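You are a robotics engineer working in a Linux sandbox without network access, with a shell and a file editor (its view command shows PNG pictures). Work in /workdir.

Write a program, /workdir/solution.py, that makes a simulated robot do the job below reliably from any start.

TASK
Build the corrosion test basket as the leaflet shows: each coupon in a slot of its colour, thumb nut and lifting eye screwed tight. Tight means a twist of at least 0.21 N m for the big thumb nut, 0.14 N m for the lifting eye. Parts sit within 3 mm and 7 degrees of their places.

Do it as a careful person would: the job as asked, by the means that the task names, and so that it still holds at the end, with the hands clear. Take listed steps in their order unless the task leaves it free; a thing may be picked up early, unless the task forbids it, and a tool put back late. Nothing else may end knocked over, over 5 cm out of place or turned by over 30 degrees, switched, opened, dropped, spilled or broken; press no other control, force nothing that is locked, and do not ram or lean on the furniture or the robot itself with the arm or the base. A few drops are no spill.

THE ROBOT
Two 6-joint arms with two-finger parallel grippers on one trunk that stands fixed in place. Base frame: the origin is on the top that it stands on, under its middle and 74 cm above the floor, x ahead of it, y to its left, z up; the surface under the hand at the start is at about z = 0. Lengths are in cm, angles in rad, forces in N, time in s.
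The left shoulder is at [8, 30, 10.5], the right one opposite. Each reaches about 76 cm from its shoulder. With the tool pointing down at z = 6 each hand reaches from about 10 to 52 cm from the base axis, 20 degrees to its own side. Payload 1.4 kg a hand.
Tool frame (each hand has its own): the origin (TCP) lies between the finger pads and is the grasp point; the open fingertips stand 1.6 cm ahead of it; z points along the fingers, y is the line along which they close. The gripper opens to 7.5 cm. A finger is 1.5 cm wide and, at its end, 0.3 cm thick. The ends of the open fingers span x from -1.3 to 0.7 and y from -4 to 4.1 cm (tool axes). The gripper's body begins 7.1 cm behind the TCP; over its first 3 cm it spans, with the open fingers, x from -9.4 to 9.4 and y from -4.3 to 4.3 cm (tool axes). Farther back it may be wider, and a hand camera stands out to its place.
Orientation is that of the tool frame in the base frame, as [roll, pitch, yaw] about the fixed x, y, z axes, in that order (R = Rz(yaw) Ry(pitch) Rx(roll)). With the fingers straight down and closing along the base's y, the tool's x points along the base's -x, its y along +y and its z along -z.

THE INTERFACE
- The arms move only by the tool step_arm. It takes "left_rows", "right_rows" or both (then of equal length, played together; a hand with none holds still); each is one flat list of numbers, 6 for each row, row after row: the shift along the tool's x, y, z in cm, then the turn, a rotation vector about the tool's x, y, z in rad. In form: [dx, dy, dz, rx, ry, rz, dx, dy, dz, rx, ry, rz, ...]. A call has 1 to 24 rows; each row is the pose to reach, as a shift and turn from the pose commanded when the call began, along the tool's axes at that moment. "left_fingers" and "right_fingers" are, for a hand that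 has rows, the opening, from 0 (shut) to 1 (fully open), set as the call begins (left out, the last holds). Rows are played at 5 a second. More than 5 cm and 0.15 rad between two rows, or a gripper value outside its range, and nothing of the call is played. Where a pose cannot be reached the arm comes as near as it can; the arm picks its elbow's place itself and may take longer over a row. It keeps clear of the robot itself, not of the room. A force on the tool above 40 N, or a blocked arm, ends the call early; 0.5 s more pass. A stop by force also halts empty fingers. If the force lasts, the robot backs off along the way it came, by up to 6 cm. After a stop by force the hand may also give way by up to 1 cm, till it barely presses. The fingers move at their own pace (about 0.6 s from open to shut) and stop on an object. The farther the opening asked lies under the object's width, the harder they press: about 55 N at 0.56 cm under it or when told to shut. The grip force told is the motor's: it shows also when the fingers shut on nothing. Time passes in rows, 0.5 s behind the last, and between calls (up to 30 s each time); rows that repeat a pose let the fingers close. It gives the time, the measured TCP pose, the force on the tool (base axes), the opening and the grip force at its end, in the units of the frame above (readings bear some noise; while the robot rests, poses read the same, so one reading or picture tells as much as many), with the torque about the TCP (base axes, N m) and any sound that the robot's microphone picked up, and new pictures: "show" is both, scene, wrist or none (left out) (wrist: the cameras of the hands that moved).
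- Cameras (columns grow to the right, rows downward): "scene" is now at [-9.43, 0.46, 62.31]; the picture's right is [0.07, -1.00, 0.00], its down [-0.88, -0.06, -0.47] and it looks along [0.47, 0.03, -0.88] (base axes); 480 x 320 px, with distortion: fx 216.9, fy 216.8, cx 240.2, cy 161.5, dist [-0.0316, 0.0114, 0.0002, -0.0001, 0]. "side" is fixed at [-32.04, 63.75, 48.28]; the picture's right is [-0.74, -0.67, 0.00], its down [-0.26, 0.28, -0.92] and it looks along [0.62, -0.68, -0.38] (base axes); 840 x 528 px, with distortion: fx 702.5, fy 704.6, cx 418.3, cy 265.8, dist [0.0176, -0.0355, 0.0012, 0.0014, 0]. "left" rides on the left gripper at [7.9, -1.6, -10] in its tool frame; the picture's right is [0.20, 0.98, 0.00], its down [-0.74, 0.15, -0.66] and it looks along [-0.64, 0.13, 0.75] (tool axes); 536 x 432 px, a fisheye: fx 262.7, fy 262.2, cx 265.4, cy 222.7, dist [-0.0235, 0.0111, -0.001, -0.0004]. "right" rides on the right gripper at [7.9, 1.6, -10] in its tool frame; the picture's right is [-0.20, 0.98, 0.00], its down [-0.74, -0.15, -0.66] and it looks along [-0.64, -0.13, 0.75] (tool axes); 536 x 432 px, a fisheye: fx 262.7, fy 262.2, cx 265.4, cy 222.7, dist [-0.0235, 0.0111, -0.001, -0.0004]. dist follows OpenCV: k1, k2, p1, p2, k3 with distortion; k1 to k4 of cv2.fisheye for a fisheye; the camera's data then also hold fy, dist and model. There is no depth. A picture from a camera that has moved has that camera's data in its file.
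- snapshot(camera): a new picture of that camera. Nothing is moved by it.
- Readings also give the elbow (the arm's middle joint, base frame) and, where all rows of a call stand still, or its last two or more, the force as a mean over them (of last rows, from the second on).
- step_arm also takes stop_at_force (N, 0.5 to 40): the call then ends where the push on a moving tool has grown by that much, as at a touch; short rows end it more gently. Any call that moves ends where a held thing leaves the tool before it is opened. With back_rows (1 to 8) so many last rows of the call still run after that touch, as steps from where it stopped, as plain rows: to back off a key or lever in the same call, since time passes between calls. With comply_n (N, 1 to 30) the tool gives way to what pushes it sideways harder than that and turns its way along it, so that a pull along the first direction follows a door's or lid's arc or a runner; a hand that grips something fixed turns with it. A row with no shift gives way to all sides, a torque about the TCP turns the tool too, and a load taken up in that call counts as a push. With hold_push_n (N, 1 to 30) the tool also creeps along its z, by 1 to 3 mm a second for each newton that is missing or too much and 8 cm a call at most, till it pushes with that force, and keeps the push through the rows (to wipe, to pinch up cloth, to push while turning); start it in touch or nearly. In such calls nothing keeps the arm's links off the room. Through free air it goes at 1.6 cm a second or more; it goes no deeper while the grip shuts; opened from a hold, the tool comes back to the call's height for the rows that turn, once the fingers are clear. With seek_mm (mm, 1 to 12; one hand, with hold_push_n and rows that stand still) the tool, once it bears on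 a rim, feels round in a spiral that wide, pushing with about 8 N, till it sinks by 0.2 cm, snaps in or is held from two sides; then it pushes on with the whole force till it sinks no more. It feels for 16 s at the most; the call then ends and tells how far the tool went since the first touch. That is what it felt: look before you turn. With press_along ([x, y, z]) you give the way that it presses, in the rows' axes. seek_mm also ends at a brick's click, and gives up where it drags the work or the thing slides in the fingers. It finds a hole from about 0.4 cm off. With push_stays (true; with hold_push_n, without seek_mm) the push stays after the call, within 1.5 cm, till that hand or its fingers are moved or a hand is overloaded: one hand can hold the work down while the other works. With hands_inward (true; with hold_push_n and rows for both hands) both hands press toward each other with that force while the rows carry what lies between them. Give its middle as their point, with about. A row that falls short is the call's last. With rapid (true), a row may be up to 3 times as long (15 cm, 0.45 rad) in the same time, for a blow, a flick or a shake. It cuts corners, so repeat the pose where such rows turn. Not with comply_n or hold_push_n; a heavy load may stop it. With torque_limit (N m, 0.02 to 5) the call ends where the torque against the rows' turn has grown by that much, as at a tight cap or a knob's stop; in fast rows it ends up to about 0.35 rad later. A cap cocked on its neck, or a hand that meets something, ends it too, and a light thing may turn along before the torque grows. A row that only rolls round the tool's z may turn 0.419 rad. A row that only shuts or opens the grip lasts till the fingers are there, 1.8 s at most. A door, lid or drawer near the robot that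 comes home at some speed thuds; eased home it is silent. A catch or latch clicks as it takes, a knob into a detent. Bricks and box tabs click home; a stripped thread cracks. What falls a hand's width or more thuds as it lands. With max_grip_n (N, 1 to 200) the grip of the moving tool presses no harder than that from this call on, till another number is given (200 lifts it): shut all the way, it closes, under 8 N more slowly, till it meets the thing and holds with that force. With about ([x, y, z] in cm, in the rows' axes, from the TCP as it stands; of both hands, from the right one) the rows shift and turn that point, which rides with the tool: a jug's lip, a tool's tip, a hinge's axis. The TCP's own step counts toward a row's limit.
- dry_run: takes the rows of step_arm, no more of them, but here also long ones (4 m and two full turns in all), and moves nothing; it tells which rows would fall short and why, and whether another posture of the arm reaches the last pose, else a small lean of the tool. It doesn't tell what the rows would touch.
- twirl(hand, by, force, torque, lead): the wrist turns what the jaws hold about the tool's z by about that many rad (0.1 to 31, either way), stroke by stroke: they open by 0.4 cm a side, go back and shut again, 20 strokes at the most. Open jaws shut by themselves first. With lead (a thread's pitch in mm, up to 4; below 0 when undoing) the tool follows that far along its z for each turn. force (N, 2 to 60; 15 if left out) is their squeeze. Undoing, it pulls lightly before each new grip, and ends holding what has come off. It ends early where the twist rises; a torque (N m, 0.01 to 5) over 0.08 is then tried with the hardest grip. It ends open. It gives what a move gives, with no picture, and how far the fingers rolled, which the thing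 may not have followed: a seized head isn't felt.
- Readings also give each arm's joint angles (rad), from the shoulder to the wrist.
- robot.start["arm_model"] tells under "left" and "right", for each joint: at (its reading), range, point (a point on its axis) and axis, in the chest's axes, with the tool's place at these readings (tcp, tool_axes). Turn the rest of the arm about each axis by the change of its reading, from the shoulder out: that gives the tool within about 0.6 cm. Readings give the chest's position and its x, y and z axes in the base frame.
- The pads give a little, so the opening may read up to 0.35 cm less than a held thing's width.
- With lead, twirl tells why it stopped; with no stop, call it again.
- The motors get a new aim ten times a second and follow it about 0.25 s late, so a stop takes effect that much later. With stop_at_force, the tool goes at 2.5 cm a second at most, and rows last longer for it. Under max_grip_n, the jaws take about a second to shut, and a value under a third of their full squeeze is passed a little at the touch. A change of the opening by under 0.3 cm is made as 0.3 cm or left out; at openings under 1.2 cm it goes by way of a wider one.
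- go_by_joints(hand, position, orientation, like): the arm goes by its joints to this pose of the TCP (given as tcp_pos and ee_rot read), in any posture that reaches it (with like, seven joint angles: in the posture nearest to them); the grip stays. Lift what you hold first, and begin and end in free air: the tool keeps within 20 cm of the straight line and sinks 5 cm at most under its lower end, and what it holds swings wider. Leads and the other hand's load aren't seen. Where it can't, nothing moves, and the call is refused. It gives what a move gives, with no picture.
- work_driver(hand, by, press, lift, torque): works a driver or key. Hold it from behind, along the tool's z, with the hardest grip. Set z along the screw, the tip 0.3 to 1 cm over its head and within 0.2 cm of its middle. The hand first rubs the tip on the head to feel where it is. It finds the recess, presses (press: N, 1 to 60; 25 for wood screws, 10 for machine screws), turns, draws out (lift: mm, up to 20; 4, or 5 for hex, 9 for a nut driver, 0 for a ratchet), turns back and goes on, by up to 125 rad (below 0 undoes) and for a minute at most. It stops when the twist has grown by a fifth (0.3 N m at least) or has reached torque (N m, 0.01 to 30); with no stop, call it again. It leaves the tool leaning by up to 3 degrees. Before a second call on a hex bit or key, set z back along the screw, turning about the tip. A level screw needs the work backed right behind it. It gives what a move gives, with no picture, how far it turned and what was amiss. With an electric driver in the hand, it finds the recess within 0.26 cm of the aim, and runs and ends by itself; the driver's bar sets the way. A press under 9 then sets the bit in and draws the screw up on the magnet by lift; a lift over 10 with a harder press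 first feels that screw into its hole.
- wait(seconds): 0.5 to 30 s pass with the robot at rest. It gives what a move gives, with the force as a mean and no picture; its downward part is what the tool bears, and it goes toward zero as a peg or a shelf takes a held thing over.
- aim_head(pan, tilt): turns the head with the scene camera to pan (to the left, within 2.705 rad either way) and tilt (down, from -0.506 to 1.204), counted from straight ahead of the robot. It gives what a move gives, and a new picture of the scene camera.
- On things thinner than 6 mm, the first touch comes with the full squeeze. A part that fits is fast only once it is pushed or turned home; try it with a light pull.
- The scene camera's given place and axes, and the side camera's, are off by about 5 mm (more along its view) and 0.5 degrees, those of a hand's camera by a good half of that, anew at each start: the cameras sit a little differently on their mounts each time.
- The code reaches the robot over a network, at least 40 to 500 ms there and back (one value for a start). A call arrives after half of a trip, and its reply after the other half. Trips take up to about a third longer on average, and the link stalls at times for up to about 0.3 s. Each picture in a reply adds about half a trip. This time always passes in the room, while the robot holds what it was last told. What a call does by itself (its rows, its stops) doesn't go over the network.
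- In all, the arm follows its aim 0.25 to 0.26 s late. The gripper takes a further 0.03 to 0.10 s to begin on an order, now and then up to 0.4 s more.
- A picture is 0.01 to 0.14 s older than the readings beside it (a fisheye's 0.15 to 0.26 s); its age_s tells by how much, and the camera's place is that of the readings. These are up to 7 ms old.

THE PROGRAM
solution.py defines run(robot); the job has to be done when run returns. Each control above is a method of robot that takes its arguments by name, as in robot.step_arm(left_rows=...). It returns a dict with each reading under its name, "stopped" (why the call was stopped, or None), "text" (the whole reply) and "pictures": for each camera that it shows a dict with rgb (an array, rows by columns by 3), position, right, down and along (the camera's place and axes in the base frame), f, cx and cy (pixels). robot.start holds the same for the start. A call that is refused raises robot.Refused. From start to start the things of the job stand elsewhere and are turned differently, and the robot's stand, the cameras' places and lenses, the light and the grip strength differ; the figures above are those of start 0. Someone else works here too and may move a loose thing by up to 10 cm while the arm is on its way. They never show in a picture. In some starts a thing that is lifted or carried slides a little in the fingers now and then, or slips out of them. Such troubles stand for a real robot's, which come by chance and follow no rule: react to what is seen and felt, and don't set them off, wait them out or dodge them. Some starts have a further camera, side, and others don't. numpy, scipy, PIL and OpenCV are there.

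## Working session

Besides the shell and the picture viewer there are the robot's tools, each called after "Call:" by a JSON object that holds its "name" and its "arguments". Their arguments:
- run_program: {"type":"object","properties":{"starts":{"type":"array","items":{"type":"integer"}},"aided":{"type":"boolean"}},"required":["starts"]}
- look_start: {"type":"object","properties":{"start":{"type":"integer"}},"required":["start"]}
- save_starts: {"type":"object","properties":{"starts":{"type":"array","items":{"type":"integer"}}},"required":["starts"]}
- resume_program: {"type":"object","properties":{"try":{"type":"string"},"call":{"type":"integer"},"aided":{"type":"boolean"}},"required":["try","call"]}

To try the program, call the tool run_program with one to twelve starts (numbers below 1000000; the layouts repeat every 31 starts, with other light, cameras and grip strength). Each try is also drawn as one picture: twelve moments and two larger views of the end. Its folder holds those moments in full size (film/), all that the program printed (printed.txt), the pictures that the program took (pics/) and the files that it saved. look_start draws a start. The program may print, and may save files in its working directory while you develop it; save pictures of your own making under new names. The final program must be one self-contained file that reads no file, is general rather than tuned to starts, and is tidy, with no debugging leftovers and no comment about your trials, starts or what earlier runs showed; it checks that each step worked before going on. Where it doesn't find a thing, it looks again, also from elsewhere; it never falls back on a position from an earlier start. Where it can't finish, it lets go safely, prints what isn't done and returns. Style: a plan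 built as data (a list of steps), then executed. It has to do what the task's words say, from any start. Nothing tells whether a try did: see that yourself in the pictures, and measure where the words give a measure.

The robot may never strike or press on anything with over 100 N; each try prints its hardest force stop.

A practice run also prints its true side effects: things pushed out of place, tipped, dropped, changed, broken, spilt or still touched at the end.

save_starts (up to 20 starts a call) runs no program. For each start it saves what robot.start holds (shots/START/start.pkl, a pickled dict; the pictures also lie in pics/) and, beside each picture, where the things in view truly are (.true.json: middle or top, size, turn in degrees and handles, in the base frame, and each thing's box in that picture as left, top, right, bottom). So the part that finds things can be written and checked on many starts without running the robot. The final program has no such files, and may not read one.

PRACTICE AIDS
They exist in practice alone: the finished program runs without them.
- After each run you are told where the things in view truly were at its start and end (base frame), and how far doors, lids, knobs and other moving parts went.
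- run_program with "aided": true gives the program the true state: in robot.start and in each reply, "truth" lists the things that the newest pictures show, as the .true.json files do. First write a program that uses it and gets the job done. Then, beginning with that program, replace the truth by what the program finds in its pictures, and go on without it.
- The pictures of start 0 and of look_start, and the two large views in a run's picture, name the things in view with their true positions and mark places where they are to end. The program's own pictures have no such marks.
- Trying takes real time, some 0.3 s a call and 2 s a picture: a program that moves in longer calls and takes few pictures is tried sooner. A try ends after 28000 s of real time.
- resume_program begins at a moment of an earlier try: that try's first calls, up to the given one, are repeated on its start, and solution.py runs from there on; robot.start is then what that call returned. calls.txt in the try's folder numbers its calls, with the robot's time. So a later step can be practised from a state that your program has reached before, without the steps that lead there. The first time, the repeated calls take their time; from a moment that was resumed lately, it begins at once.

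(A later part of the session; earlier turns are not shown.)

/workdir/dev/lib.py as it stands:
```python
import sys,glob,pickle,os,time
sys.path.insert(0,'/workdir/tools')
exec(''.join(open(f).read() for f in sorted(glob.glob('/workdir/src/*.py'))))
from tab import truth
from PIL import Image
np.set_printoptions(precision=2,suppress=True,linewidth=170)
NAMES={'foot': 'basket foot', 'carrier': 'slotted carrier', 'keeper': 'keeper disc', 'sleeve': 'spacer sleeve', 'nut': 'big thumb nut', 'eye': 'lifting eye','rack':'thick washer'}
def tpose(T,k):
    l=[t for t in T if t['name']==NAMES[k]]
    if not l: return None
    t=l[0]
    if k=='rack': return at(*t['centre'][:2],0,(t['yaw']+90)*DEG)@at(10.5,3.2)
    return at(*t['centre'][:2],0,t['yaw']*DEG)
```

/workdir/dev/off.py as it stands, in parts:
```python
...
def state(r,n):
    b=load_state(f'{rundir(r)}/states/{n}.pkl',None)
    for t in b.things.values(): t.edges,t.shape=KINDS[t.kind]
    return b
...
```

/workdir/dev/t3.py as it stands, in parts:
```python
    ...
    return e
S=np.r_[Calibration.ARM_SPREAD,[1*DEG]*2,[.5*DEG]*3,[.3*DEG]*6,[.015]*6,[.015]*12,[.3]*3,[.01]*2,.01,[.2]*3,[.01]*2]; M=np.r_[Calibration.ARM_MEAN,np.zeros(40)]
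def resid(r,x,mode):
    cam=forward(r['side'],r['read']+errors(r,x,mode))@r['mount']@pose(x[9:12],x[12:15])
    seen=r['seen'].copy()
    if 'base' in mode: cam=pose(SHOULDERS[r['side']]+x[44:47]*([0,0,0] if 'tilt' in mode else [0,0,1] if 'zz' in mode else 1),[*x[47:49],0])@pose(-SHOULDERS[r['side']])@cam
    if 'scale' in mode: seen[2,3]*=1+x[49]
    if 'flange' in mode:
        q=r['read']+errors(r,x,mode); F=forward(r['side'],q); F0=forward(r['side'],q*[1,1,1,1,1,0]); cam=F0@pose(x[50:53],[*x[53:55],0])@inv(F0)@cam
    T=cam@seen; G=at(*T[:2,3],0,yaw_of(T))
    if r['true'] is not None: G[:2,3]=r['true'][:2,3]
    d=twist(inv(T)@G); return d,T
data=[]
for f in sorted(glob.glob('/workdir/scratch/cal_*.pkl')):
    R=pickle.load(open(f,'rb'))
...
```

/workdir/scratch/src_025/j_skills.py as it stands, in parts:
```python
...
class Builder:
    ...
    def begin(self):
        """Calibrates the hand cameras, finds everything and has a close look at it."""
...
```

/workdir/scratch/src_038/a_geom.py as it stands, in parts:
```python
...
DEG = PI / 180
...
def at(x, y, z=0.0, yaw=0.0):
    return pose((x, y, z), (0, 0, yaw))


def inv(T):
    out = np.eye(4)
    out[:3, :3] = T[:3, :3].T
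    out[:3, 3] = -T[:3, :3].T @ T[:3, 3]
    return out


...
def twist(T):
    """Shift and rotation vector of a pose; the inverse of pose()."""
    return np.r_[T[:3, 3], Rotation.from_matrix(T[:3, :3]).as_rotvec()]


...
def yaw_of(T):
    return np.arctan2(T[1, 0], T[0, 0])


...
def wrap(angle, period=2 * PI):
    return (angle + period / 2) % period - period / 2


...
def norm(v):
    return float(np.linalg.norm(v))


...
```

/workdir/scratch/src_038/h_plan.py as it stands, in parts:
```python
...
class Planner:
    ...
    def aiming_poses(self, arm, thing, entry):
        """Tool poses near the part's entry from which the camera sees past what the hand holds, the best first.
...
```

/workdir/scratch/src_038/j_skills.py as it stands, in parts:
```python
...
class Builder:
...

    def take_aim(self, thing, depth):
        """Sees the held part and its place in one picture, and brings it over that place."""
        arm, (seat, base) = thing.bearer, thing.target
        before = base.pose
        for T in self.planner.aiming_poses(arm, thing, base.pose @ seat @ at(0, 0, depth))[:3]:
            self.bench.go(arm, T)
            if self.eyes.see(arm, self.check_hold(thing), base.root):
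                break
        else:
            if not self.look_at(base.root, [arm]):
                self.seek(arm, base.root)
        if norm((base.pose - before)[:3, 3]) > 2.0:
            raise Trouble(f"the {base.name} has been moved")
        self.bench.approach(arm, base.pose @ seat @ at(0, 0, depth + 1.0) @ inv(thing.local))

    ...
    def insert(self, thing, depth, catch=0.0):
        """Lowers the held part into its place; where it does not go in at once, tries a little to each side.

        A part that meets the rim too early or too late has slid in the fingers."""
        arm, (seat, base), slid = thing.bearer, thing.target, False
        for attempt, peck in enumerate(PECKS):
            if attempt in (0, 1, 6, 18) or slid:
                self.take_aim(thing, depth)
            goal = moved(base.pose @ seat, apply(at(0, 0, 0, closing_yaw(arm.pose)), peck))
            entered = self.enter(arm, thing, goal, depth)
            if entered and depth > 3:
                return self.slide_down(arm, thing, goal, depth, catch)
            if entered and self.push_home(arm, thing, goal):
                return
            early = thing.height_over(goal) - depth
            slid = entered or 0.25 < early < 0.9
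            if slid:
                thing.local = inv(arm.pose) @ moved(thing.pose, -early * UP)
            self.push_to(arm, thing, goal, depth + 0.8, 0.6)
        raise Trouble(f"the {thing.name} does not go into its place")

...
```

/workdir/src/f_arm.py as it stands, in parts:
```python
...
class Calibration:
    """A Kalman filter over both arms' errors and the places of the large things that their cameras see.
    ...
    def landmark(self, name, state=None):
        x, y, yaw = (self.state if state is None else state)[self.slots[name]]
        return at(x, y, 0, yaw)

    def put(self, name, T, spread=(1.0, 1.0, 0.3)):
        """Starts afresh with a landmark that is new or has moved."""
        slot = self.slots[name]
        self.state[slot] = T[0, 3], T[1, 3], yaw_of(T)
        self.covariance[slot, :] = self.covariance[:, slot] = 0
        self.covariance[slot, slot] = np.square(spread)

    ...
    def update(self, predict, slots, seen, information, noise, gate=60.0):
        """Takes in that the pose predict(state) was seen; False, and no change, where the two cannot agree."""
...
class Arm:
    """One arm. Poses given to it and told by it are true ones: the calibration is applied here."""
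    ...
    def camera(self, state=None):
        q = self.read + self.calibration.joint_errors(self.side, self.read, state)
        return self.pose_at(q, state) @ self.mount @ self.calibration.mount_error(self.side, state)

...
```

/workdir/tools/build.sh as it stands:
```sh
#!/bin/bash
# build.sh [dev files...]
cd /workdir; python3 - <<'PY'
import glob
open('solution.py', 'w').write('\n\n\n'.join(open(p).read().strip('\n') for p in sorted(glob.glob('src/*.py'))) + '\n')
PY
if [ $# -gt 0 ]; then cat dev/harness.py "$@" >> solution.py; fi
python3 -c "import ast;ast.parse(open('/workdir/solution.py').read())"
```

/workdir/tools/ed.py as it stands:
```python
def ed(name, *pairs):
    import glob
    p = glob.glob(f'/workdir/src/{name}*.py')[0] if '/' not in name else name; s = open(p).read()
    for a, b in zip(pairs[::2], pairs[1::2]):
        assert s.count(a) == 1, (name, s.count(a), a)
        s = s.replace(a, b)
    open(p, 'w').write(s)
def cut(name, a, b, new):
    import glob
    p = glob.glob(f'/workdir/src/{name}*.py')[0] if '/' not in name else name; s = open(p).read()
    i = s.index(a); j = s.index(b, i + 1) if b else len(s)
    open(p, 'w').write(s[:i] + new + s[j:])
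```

```bash
cd /workdir && cat > dev/t9.py <<'EOF'
import sys,glob,pickle
exec(''.join(open(f).read() for f in sorted(glob.glob(sys.argv[1]+'/*.py'))))
np.set_printoptions(precision=2,suppress=True,linewidth=200)
if len(sys.argv)>2: exec(sys.argv[2])
E=[];gated=0;per={}
for f in sorted(glob.glob('/workdir/scratch/cal_*.pkl')):
    R=pickle.load(open(f,'rb')); c=Calibration(); last={}; cnt={'left':0,'right':0}
    for side in('left','right'):
        r=next((r for r in R if r['side']==side),None)
        if r is None: continue
        s=c.slots[side][9:15]; o=0 if side=='left' else 15
        c.state[s]=R[0]['state'][o+9:o+15]; c.covariance[s,s]=np.square([.08,.08,.12,.0025,.0025,.0025])
    for r in R:
        if r['load']==3.3 or r['load']>8: continue
        arm=Arm.__new__(Arm); arm.side,arm.calibration,arm.read,arm.mount=r['side'],c,r['read'],r['mount']
        n=r['name']; T=arm.camera()@r['seen']
        fresh=n not in last or norm((r['est']-last[n])[:2,3])>1.5 or abs(wrap(yaw_of(r['est'])-yaw_of(last[n])))>.05
        last[n]=r['est']
        if fresh: c.put(n,T,(2,2,.3))
        pred=lambda st: inv(arm.camera(st))@c.landmark(n,st)
        d=twist(inv(pred(c.state))@r['seen']); cnt[r['side']]+=1
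        if not fresh and cnt[r['side']]>2 and n=='foot':
            e=d/[1,1,1,DEG,DEG,DEG]; E.append(e); per.setdefault(f[-7:-4],[]).append(e)
        if not c.update(pred,np.r_[c.slots[r['side']],c.slots[n]],r['seen'],r['info'],c.PLAY):
            gated+=1; c.put(n,T,(2,2,.3)); c.update(pred,np.r_[c.slots[r['side']],c.slots[n]],r['seen'],r['info'],c.PLAY)
E=np.array(E); t=np.hypot(E[:,3],E[:,4]); xy=np.hypot(E[:,0],E[:,1])
print(len(E),'gated',gated,'rms',np.sqrt((E**2).mean(0)),'tilt pct',np.percentile(t,[50,90,97]),'xy',np.percentile(xy,[50,90,97]),'z',np.percentile(abs(E[:,2]),[50,90,97]))
print({k:round(float(np.sqrt((np.array(v)[:,3:5]**2).sum(1).mean())),2) for k,v in per.items()})
EOF
python3 dev/t9.py scratch/src_038; python3 dev/t9.py src
```

```text
575 gated 5 rms [0.14 0.13 0.15 0.39 0.35 0.45] tilt pct [0.37 0.79 1.04] xy [0.11 0.25 0.36] z [0.09 0.23 0.34]
{'130': 0.41, '133': 0.5, '135': 0.38, '136': 0.63, '140': 0.72, '141': 0.39, '142': 0.34, '143': 0.5, '139': 0.68, '147': 0.49, '148': 0.37, '149': 0.53, '150': 0.49, '151': 0.69, '152': 0.58, '153': 0.52, '154': 0.53, '155': 0.34, '156': 0.47, '157': 0.66}
575 gated 0 rms [0.11 0.11 0.09 0.33 0.32 0.43] tilt pct [0.31 0.61 0.93] xy [0.08 0.18 0.32] z [0.05 0.13 0.25]
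{'130': 0.41, '133': 0.4, '135': 0.37, '136': 0.49, '140': 0.58, '141': 0.32, '142': 0.29, '143': 0.51, '139': 0.64, '147': 0.48, '148': 0.34, '149': 0.42, '150': 0.41, '151': 0.54, '152': 0.56, '153': 0.47, '154': 0.37, '155': 0.29, '156': 0.39, '157': 0.61}
```

```bash
cd /workdir && sed -i 's/Calibration.ARM_SPREAD,/Calibration.ARM_SPREAD[:15],/; s/Calibration.ARM_MEAN,/Calibration.ARM_MEAN[:15],/; s/^def resid/S[44:47]=.45,.25,.25; S[47:49]=.35*DEG,.45*DEG; M[46]=-.15; M[48]=-.7*DEG\ndef resid/' dev/t3.py && (timeout 560 python3 dev/t3.py 'base' 'base w5' 'base load' 'base bl' 'base lag' > scratch/t3a.txt 2>&1 &) ; timeout 560 python3 dev/t3.py 'base gain' 'base sin' 'base scale' 'base flange' > scratch/t3b.txt 2>&1; sleep 30; cat scratch/t3a.txt scratch/t3b.txt | grep -v start151
```

```text
'base' cost 2744 rms [0.12 0.13 0.1  0.31 0.31] mean/sd [(44, -0.2, 0.6), (45, 0.0, 0.4), (46, -0.6, 0.4), (47, -0.0, 0.5), (48, -1.8, 0.4)]
'base w5' cost 2693 rms [0.12 0.12 0.1  0.3  0.31] mean/sd [(15, 0.3, 0.2), (16, -0.0, 0.0), (44, -0.2, 0.6), (45, 0.0, 0.4), (46, -0.6, 0.4), (47, -0.0, 0.4), (48, -1.8, 0.4)]
'base load' cost 2781 rms [0.12 0.13 0.1  0.32 0.31] mean/sd [(44, -0.2, 0.6), (45, 0.0, 0.4), (46, -0.6, 0.4), (47, -0.0, 0.5), (48, -1.8, 0.4)]
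'base bl' cost 2751 rms [0.11 0.12 0.11 0.32 0.32] mean/sd [(17, 0.1, 0.3), (18, 0.3, 0.2), (19, -0.0, 0.1), (44, -0.2, 0.6), (45, 0.0, 0.4), (46, -0.6, 0.4), (47, 0.0, 0.4), (48, -1.8, 0.4)]
'base lag' cost 2736 rms [0.12 0.12 0.1  0.31 0.31] mean/sd [(20, -0.0, 0.1), (21, -0.1, 0.3), (22, -0.1, 0.2), (23, -0.0, 0.2), (24, -0.1, 0.1), (25, 0.0, 0.2), (44, -0.2, 0.6), (45, 0.0, 0.4), (46, -0.6, 0.4), (47, -0.0, 0.4), (48, -1.8, 0.4)]
'base gain' cost 2495 rms [0.1  0.11 0.1  0.3  0.3 ] mean/sd [(26, 0.1, 0.4), (27, 0.0, 0.2), (28, 0.1, 0.2), (29, 0.0, 0.2), (30, -0.3, 0.2), (31, 0.0, 0.2), (44, -0.2, 0.5), (45, -0.0, 0.4), (46, -0.6, 0.4), (47, -0.0, 0.4), (48, -1.9, 0.5)]
'base sin' cost 2587 rms [0.11 0.12 0.09 0.31 0.29] mean/sd [(32, 0.1, 0.3), (33, 0.0, 0.1), (34, 0.0, 0.1), (35, -0.0, 0.5), (36, -0.3, 0.3), (37, 0.1, 0.2), (38, -0.0, 0.3), (39, 0.0, 0.2), (40, -0.1, 0.2), (41, -0.1, 0.2), (42, -0.0, 0.4), (43, -0.1, 0.4), (44, -0.2, 0.6), (45, 0.1, 0.4), (46, -0.6, 0.3), (47, -0.0, 0.3), (48, -1.8, 0.4)]
'base scale' cost 2683 rms [0.12 0.12 0.1  0.31 0.31] mean/sd [(44, -0.2, 0.6), (45, 0.0, 0.4), (46, -0.6, 0.4), (47, -0.0, 0.4), (48, -1.8, 0.4), (49, -0.1, 0.5)]
'base flange' cost 2678 rms [0.12 0.12 0.1  0.31 0.3 ] mean/sd [(44, -0.2, 0.6), (45, 0.0, 0.4), (46, -0.6, 0.3), (47, -0.0, 0.5), (48, -1.8, 0.5), (50, -0.0, 0.3), (51, 0.0, 0.2), (52, -0.1, 0.2), (53, 0.1, 0.3), (54, 0.1, 0.5)]
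```

```bash
cd /workdir && cat src/h_plan.py; cat dev/r1.py
```

```text
# ---------------------------------------------------------------- choosing grips

PAD = np.array([0.05, 0.0, 1.1])
YAWS = np.arange(24) * 15 * DEG
# A part's weight and the squeeze that holds it (N), and after how many steps of yaw it looks the same again.
TRAITS = {"foot": (12.3, 60, 24), "carrier": (3.3, 60, 24), "sleeve": (0.0, 60, 1), "coupon": (0.3, 35, 12),
          "guard": (0.4, 35, 1), "keeper": (1.0, 35, 8), "washer": (0.0, 35, 1), "nut": (0.4, 35, 1),
          "eye": (0.4, 60, 1)}


class Handle:
    """Ways to hold a kind of part where it is so wide: for each height and lean, one at each yaw of the tool.

    The heights are the fingertips' on a part that stands. With clearance they are the pads', and the fingers reach
    no farther than that past the axis of a part that lies. Keyed parts are held at those yaws only. A handle that is
    not final serves only to move the part on the bench."""

    def __init__(self, kind, heights, width, keyed=range(24), leans=range(-30, 51, 10), clearance=None, final=True):
        self.width, self.final = width, final
        self.weight, self.squeeze, self.symmetry = TRAITS[kind]
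        self.hover = KINDS[kind][1][-1][-1] - min(heights) + 1.2
        self.press = 0.4 * (kind == "washer" or (clearance or 1) < 0.6)
        holds = [self.hold(height, lean * DEG, clearance) for height in heights for lean in leans]
        self.holds = np.array([[at(0, 0, 0, yaw) @ hold for yaw in YAWS] for hold in holds])
        balls = hand_balls("left", width + 1.8)
        points = balls[:, :3] @ np.swapaxes(self.holds[..., :3, :3], -1, -2) + self.holds[..., None, :3, 3]
        room = distances(points, np.array(Thing(kind, kind, np.eye(4)).blocks())).min(-1) - balls[:, 3]
        self.usable = (room / needed_room(balls)).min(-1) > 0.7
        self.usable[:, [i for i in range(24) if i not in keyed]] = False

    @staticmethod
    def hold(height, lean, clearance):
        T = tool(height * UP, 0, lean) @ pose(-PAD)
        if clearance is None:
            return moved(T, (0.45 * np.cos(lean) + 0.62 * abs(np.sin(lean))) * UP)
        reach = np.max(np.sign(lean) * apply(T, FINGER_BALLS[:, :3])[:, 0] + FINGER_BALLS[:, 3])
        return moved(T, (-np.sign(lean) * max(reach + 0.07 - clearance, 0), 0, 0))

    def fits(self, gap):
        """Whether fingers that have shut to this gap hold the part."""
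        return gap > 0.06 and abs(gap - self.width + 0.08) < 0.35


def needed_room(balls):
    """The fingertips may come closer to things than the rest of the hand."""
    return 0.12 + 0.07 * np.linalg.norm(balls[:, :3] - PAD, axis=1) * (balls[:, 2] < 0.5)


STANDING_HANDLES = {
    "foot": Handle("foot", [10.5], 0.8),
    "carrier": Handle("carrier", [2.05], 2.4, leans=(-25, -20, -15, 0, 15, 30, 45)),
    "sleeve": Handle("sleeve", [2.3], 1.8),
    "coupon": Handle("coupon", [5.4], 0.3, (0, 12), range(-30, 51, 5)),
    "guard": Handle("guard", [5.6], 1.0),
    "keeper": Handle("keeper", [1.05], 2.4),
    "washer": Handle("washer", [0.1], 2.5),
    "nut": Handle("nut", [0.25], 3.2),
}
ACROSS = [sign * lean for sign in (1, -1) for lean in (50, 57, 65, 75, 90, 105, 120)]
LYING_HANDLES = {
    "sleeve": [Handle("sleeve", [2.9], 1.8, (6, 18), ACROSS, 0.9)],
    "coupon": [Handle("coupon", [5.9, 3.5], 2.0, (6, 18), ACROSS, 0.15),
               Handle("coupon", [5.9], 0.3, (0, 12), ACROSS, 1.0)],
    "guard": [Handle("guard", [5.9, 3.8, 1.5], 1.0, (6, 18), ACROSS, 0.5)],
    "eye": [Handle("eye", [EYE_RING], 3.1, (6, 18), (80, 85, 90, 100, 110), np.inf),
            Handle("eye", [0.9], 2.1, (5, 6, 7, 17, 18, 19), (*range(-140, -59, 10), *range(60, 141, 10)), np.inf,
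                   final=False)],
}
TURNING_HANDLES = {
    "nut": STANDING_HANDLES["nut"],
    "eye": Handle("eye", [0.8], 2.1, (0, 12), range(-10, 21, 5), np.inf),
}
STROKE_GAP = 5.2
BEST_STATION = np.array([21.0, 1.0])


def penalty(merit):
    """What a grip of this merit costs when ways of doing the whole job are compared."""
    return (2.6 - merit) ** 2 + 8 * max(1 - merit, 0) if merit else 50


class Goal:
    """A pose for a part on a bearer (None: the bench), reached from rise above. No grip for it beats its worth."""

    def __init__(self, T, bearer, rise, worth=3.0):
        self.pose, self.bearer, self.rise, self.worth = T, bearer, rise, worth
        self.merits = {}


class Grip:
    """An arm, a handle, one of its holds (the tool's pose in the part's axes), and the part's pose and bearer to be."""

    def __init__(self, merit, arm=None, handle=None, hold=None, goal=None, bearer=None):
        self.merit, self.arm, self.handle, self.hold, self.goal, self.bearer = merit, arm, handle, hold, goal, bearer


def best_of(grips):
    return max(grips, key=lambda grip: grip.merit, default=Grip(0.0))


class Planner:
    """Finds the arm and the grip that suit a part both where it is and where it is to go."""

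    def __init__(self, bench):
        self.bench = bench

    def merits(self, arm, thing, tools, width, spare, rise):
        """How well each tool pose suits a grip of this width, opened by spare and reached from rise above; 0: not."""
        slack = np.minimum(arm.slack(tools), arm.slack(moved(tools, rise * UP)))
        spare_slack = slack - (0.04 if rise else -0.015)
        merits, reached = np.zeros(len(tools)), spare_slack > 0
        if reached.any():
            balls = np.r_[hand_balls(arm.side, width + spare), finger_balls(width)]
            room = self.bench.room(tools[reached], balls, self.bench.obstacles(arm, self.bench.family(thing)))
            ratio = room / needed_room(balls)
            tips, rest = ratio[:, balls[:, 2] > 0.5].min(1), ratio[:, balls[:, 2] <= 0.5].min(1)
            lean = np.arccos(np.clip(-tools[reached, 2, 2], -1, 1))
            ease = np.minimum(slack[reached] / 0.2, 1) + np.minimum(rest / 2, 1) + 0.6 - 0.5 * lean
            ease *= np.interp(spare_slack[reached], (0, 0.055), (0.05, 1))
            ease *= self.bench.leeway(tools[reached], balls)
            merits[reached] = np.maximum(ease, 0) * np.clip((rest - 0.4) / 0.5, 0, 1) ** 2 * (tips > 0.3)
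        return merits

    def rate(self, arm, thing, handle, T, rise, wanted, spare):
        """The merits of the handle's wanted holds on the thing at pose T."""
        merits = np.zeros(wanted.shape)
        merits[wanted] = self.merits(arm, thing, T @ handle.holds[wanted], handle.width, spare, rise)
        return merits

    @staticmethod
    def handles(thing, T):
        return LYING_HANDLES[thing.kind] if tilt_of(T) > 0.3 else [STANDING_HANDLES[thing.kind]]

    def picks(self, arm, thing, handle, T, wanted=True):
        return self.rate(arm, thing, handle, T, 3.0 if tilt_of(T) > 0.3 else handle.hover, handle.usable & wanted, 1.8)

    def places(self, arm, thing, handle, goal):
        """The merits of the handle's holds at the goal, for each turn of the part that looks the same there."""
        if (arm, handle) not in goal.merits:
            shifts = range(0, 24, handle.symmetry if goal.bearer else 24)
            wanted = np.any([np.roll(handle.usable, shift, 1) for shift in shifts], 0)
            wanted &= handle.final or not goal.bearer
            merits = np.minimum(self.rate(arm, thing, handle, goal.pose, goal.rise, wanted, 0.9), goal.worth)
            goal.merits[arm, handle] = np.array([np.roll(merits, -shift, 1) for shift in shifts])
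        return goal.merits[arm, handle]

    def direct(self, thing, goals, T=None):
        """The best grip for taking the thing from where it is, or from the pose T, straight to one of the goals."""
        T, grips = thing.grounded if T is None else T, []
        for arm in self.bench.arms.values() if goals else ():
            for handle in self.handles(thing, T):
                places = [self.places(arm, thing, handle, goal) for goal in goals]
                picks = self.picks(arm, thing, handle, T, np.concatenate(places).any(0))
                for goal, merits in zip(goals, places):
                    least = np.minimum(picks, merits)
                    merits = (least > 0) * (0.7 * least + 0.15 * (picks + merits))
                    turn, row, yaw = np.unravel_index(merits.argmax(), merits.shape)
                    grips.append(Grip(min(merits.max(), goal.worth), arm, handle, handle.holds[row, yaw],
                                      goal.pose @ at(0, 0, 0, YAWS[turn * handle.symmetry]), goal.bearer))
        return best_of(grips)

    def as_held(self, thing, goal, rise):
        """Of the poses that look the same as the goal, the best one for a thing as it is held; None if none will do."""
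        goals = np.array([goal @ at(0, 0, 0, yaw) for yaw in YAWS[::thing.bearer.handle.symmetry]])
        merits = self.merits(thing.bearer, thing, goals @ inv(thing.local), thing.bearer.handle.width, 0.9, rise)
        return goals[merits.argmax()] if merits.any() else None

    def free_places(self, radius, but):
        """Places between the arms where a thing of this radius can stand, and the room around it there."""
        places = np.array([(x, y, 0.5) for x in np.arange(12, 42, 1.5) for y in np.arange(-24, 24.1, 1.5)])
        blocks = self.bench.obstacles(but=but)[1:]
        blocks[:, 5] = 0
        room = np.minimum(distances(places, blocks).min(1), self.bench.clutter[cells_of(places)] - 2) - radius
        return places[room > 1.2, :2], room[room > 1.2]

    def detour(self, thing, goals, aside=0.0):
        """The best grip for putting the thing down, at least aside from the first goal, where it can go on from."""
        radius = max(thing.shape[0][4], 2.5, thing.shape[-1][-1] / 2)
        spots, room = self.free_places(radius, self.bench.family(thing))
        reach = np.array([np.linalg.norm(spots - shoulder[:2], axis=1) for shoulder in SHOULDERS.values()])
        order = np.argsort(np.maximum(reach.max(0), 38) - 2 * np.minimum(room, 6))
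        best, tried = Grip(0.0), []
        for spot in spots[order]:
            if len(tried) == 12 or best.merit > 1.5:
                break
            if norm(spot - goals[0].pose[:2, 3]) > aside and all(norm(spot - other) > 5 for other in tried):
                tried.append(spot)
                stops = [Goal(T, None, 3.0, 0.85 * self.direct(thing, goals, T).merit)
                         for yaw in YAWS[::2] for T in at_rest(thing.kind, at(*spot, 0, yaw))]
                best = best_of([best, self.direct(thing, [stop for stop in stops if stop.worth > best.merit])])
        return best

    def way(self, thing, goal):
        """The first grip on the thing's way to the goal: straight there, or by a seat in the rack or the bench."""
        rack, goals = self.bench.things["rack"], [goal]
        if self.direct(thing, goals).merit < 1.2 and thing.kind in ("coupon", "guard"):
            taken = [part.local[:3, 3] for part in self.bench.borne_by(rack)]
            goals += [Goal(rack.pose @ seat, rack, 2.2, 0.85 * self.direct(thing, [goal], rack.pose @ seat).merit)
                      for kind, seat in RACK_SEATS.values()
                      if kind == thing.kind and all(norm(seat[:3, 3] - place) > 1 for place in taken)]
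        grip = self.direct(thing, goals)
        return best_of([grip, self.detour(thing, goals)]) if grip.merit < 1.2 and thing.bearer is None else grip

    def choose(self, thing, goal):
        """The first grip on the best way to the goal, with either end for its top if the thing's ends are alike."""
        grip = self.way(thing, goal)
        if thing.lying and thing.kind in REVERSIBLE:
            thing.reverse()
            other = self.way(thing, goal)
            if other.merit > grip.merit:
                return other
            thing.reverse()
        return grip

    def stroke(self, thing, T):
        """The best arm and hold for half turns of a part at T; the hold is the one in the middle of the stroke."""
        handle, grips = TURNING_HANDLES[thing.kind], []
        for arm in self.bench.arms.values():
            wanted = np.tile(handle.usable.any(1)[:, None], 24)
            merits = self.rate(arm, thing, handle, T, 0.0, wanted, STROKE_GAP - handle.width)
            merits = np.min([np.roll(merits, shift, 1) for shift in range(-6, 7)], 0)
            grips.append(Grip(merits.max(), arm, handle, handle.holds.reshape(-1, 4, 4)[merits.argmax()]))
        return best_of(grips)

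    def viewpoints(self, thing, arms):
        """Arms and tool poses for a clear look at a thing, the best first and each well apart from the others."""
        bench, target, options = self.bench, thing.middle, []
        others = [other for other in bench.things.values() if other.root is not thing.root]
        solids = [solid for other in others for solid in other.solids(other.pose)]
        marks = apply(thing.pose, thing.balls()[:, :3]) + 0.5 * UP if thing.lying else target[None] + 0.5 * UP
        back = {"rack": 17, "foot": 15, "carrier": 11, "keeper": 11}.get(thing.kind, 8) + 4 * (not thing.sighted)
        choices = np.array([(yaw * DEG, lean * DEG, aside)
                            for yaw in range(-90, 91, 15) for lean in range(0, 61, 10) for aside in (0, 0.5, -0.5)])
        for arm in arms:
            tools = np.array([tool(target, heading(arm.side, target) + yaw, lean) @ at(0, aside * (back + 10), -back)
                              for yaw, lean, aside in choices])
            slack = arm.slack(tools)
            room = bench.room(tools, bench.balls(arm, Arm.OPEN), bench.obstacles(arm)).min(1)
            merit = (np.minimum(slack / 0.3, 1) + np.minimum(room / 5, 1) - np.abs(choices - [0, 0.35, 0]) @ [0.2, 1, 2]
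                     - 0.02 * norm(target - SHOULDERS[arm.side]) - 0.6 * arm.parked)
            for i in np.flatnonzero((slack > 0.08) & (room > 2.3)):
                eye = (tools[i] @ arm.mount)[:3, 3]
                unseen = np.mean([hidden(eye, marks, solids, margin) for margin in (0.2, 1.0)])
                options.append((merit[i] - 4 * unseen, arm, tools[i]))
        chosen = []
        for _, arm, T in sorted(options, key=lambda option: -option[0]):
            if all(norm((T @ arm.mount - S @ other.mount)[:3, 3]) > 9 for other, S in chosen):
                chosen.append((arm, T))
        return chosen

    def aiming_poses(self, arm, thing, entry):
        """Tool poses near the part's entry from which the camera sees past what the hand holds, the best first.

        The end of a slender part should show against the bare bench."""
        bench, options = self.bench, []
        asides = (7.5, 10.5, 13.5) if thing.shape[0][4] > 3 else (0.5, 2.5, 4.0, 5.5)
        standing = [solid for other in bench.things.values() if not other.held for solid in other.solids(other.pose)]
        shifts = [polar(aside, yaw, rise) for aside in asides for yaw in YAWS[::2] for rise in (1.6, 3.0)]
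        tools = np.array([moved(entry, shift) @ inv(thing.local) for shift in shifts])
        room = bench.room(tools, bench.balls(arm, arm.gap), bench.obstacles(arm)).min(1)
        marks = [polar(5.6, yaw, 2.0) for yaw in YAWS[::2]] + [z * UP for z in (6, 9, 12, 14.5)]
        marks = np.r_[apply(bench.things["foot"].pose, marks), [entry[:3, 3]] * 4]
        for T, shift, slack, free in zip(tools, shifts, arm.slack(tools), room):
            if slack > 0.03 and free > 0.3:
                camera = T @ arm.mount
                solids = [solid_at(T, solid) for solid in hand_solids(arm.gap)] + thing.solids(T @ thing.local)
                ahead = apply(inv(camera), marks)
                clear = ~hidden(camera[:3, 3], marks, solids, 0.2) & (np.hypot(*ahead.T[:2]) < 1.1 * ahead[:, 2])
                merit = 5 * min(clear.mean(), 0.75) + min(slack / 0.2, 1) + min(free, 1) - 0.13 * norm(shift)
                if thing.kind in ("coupon", "guard"):
                    ends = apply(T @ thing.local, np.outer([-1.5, -0.7, 0, 1, 2.5], UP))
                    merit -= hidden(camera[:3, 3], ends, standing, 0.4).mean()
                    merit -= hidden(camera[:3, 3], 3 * ends[:3] - 2 * camera[:3, 3], standing, 0.4).mean()
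                options.append((merit, T))
        chosen = []
        for _, T in sorted(options, key=lambda option: -option[0]):
            if all(norm((T - other)[:3, 3]) > 3 for other in chosen):
                chosen.append(T)
        return chosen

    def rehearse(self, steps, station, limit):
        """The cost of the steps with the foot at this station; gives up at the limit."""
        things, cost = self.bench.things, 1.5 * max(17 - station[0, 3], 0)
        before = [(thing, thing.local, thing.bearer) for thing in things.values()]
        things["foot"].local = station
        for step in steps:
            if cost >= limit:
                break
            thing = things[step.part]
            goal = Goal(things[step.on].pose @ step.seat, things[step.on], step.depth + 0.8)
            if step.action == "screw":
                merit = self.stroke(thing, goal.pose).merit
            else:
                merit = self.direct(thing, [goal]).merit
                by_detour = 0.45 * max(merits.max() for merits in goal.merits.values())
                if merit < by_detour and thing.bearer is None:
                    liftable = max(self.picks(arm, thing, handle, thing.grounded).max() for arm, handle in goal.merits)
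                    merit = max(merit, min(0.45 * liftable, by_detour))
            thing.local, thing.bearer = step.seat, things[step.on]
            cost += penalty(merit)
        for thing, local, bearer in before:
            thing.local, thing.bearer = local, bearer
        return cost

    def clearing(self, steps):
        """A part that lies where the foot would stand best, and a grip that moves it aside; None if there is none."""
        things = self.bench.things
        gap = lambda step: norm(things[step.part].middle[:2] - BEST_STATION) - things[step.part].shape[0][4]
        for step in sorted((step for step in steps if step.action == "fit"), key=gap):
            thing = things[step.part]
            if thing.bearer is None and gap(step) < 9:
                goal = Goal(at(*BEST_STATION) @ step.seat, things[step.on], step.depth + 0.8)
                grip = self.detour(thing, [goal], 11 + thing.shape[0][4])
                if grip.merit > 0.85:
                    return thing, grip
        return None

    def station(self, steps):
        """Where to build: a grip that moves the foot there (None where it stands well as it is), and the cost."""
        foot = self.bench.things["foot"]
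        spots, room = self.free_places(6.0, [foot])
        left, right = (np.linalg.norm(spots - shoulder[:2], axis=1) for shoulder in SHOULDERS.values())
        awkward = (np.maximum(left - 35, 0) + np.maximum(right - 32, 0) + np.maximum(26 - np.minimum(left, right), 0)
                   + np.maximum(18 - spots[:, 0], 0) + np.maximum(3 - room, 0))
        best, least, tried = None, self.rehearse(steps, foot.pose, np.inf) - 1.0, []
        moving = lambda grip: 0.3 * penalty(grip.merit)
        for spot in spots[np.argsort(awkward)]:
            if len(tried) >= (5 if least < 5.5 else 12 if least < 9 else 30):
                break
            if all(norm(spot - other) > 3.5 for other in tried):
                tried.append(spot)
                for yaws in YAWS.reshape(6, 4).T:
                    goals = [Goal(at(*spot, 0, yaw_of(foot.pose) + yaw), None, 5.5) for yaw in yaws]
                    grips = [grip for grip in (self.direct(foot, [goal]) for goal in goals) if grip.merit]
                    if grips:
                        grip = min(grips, key=lambda one: moving(one) + self.rehearse(steps[:1], one.goal, np.inf))
                        cost = moving(grip) + self.rehearse(steps, grip.goal, least - moving(grip))
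                        if cost < least:
                            best, least = grip, cost
        return best, least


def evaluate(robot):
    robot.snapshot(camera='scene')
    if not Dev.truth: return 'no truth'
    F = true_pose('foot'); out = []
    def rel(t): return apply(inv(F), [*t['centre'][:2], t['foot_top_z'][0]])
    for n, z in (('carrier', 1.5), ('sleeve', 5.1), ('keeper', 9.1), ('washer', 11.5), ('nut', 12.0), ('eye', 13.6)):
        t = Dev.truth[TRUE_NAMES[n]][0]; d = rel(t) - [0, 0, z]
        if norm(d) > .2 or t['tilt'] > 3: out.append(f"{n} off {d} tilt {t['tilt']}")
    for n in ('copper coupon', 'brass coupon', 'steel coupon', 'guard rod'):
        for t in Dev.truth[n]:
            p = rel(t); a = np.arctan2(p[1], p[0]) / DEG % 360
            if abs(norm(p[:2]) - (4.6 if n[0] == 'g' else 3.6)) > .3 or abs(p[2] - 1.9) > .15 or t['tilt'] > 5: out.append(f"{n} at {p} tilt {t['tilt']}")
            log(n, p, round(a), t['tilt'])
    return '; '.join(out) or 'ALL IN PLACE'
def go_on(robot, b, first):
    try:
        for step in PLAN[first:]:
            save_state(b, f'{PLAN.index(step)} {step.action} {step.part}')
            b.perform(step)
        b.perform(CLEAR_HANDS); save_state(b, 'end')
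        e = evaluate(robot); log('EVAL', e); print(e)
    except Exception as e: log(traceback.format_exc()); print('FAIL', step.action, step.part, repr(e))
    print('t', Dev.t, 'calls', Dev.calls)
def run(robot):
    robot = Wrapped(robot); go_on(robot, Builder(robot, PLAN), 0)
```

```bash
cd /workdir && PYTHONPATH=tools python3 - <<'EOF'
from ed import *
ed('j_', '''    def take_aim(self, thing, depth):
        """Sees the held part and its place in one picture, and brings it over that place."""''',
'''    def take_aim(self, thing, depth, first):
        """Sees the held part and its place in one picture, and brings it over that place.

        first tells with which of the three best viewpoints to begin."""''',
'''        before = base.pose
        for T in self.planner.aiming_poses(arm, thing, base.pose @ seat @ at(0, 0, depth))[:3]:
''', '''        before, poses = base.pose, self.planner.aiming_poses(arm, thing, base.pose @ seat @ at(0, 0, depth))[:3]
        for T in poses[first:] + poses[:first]:
''',
'self.take_aim(thing, depth)', 'self.take_aim(thing, depth, attempt // 6)')
ed('j_', 'if attempt in (0, 1, 6, 18) or slid:', 'if attempt in (0, 1, 6, 14, 22) or slid:')
EOF
tools/build.sh dev/trace.py dev/r1.py; awk 'length>120' src/*.py
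```

```text
(no output)
```

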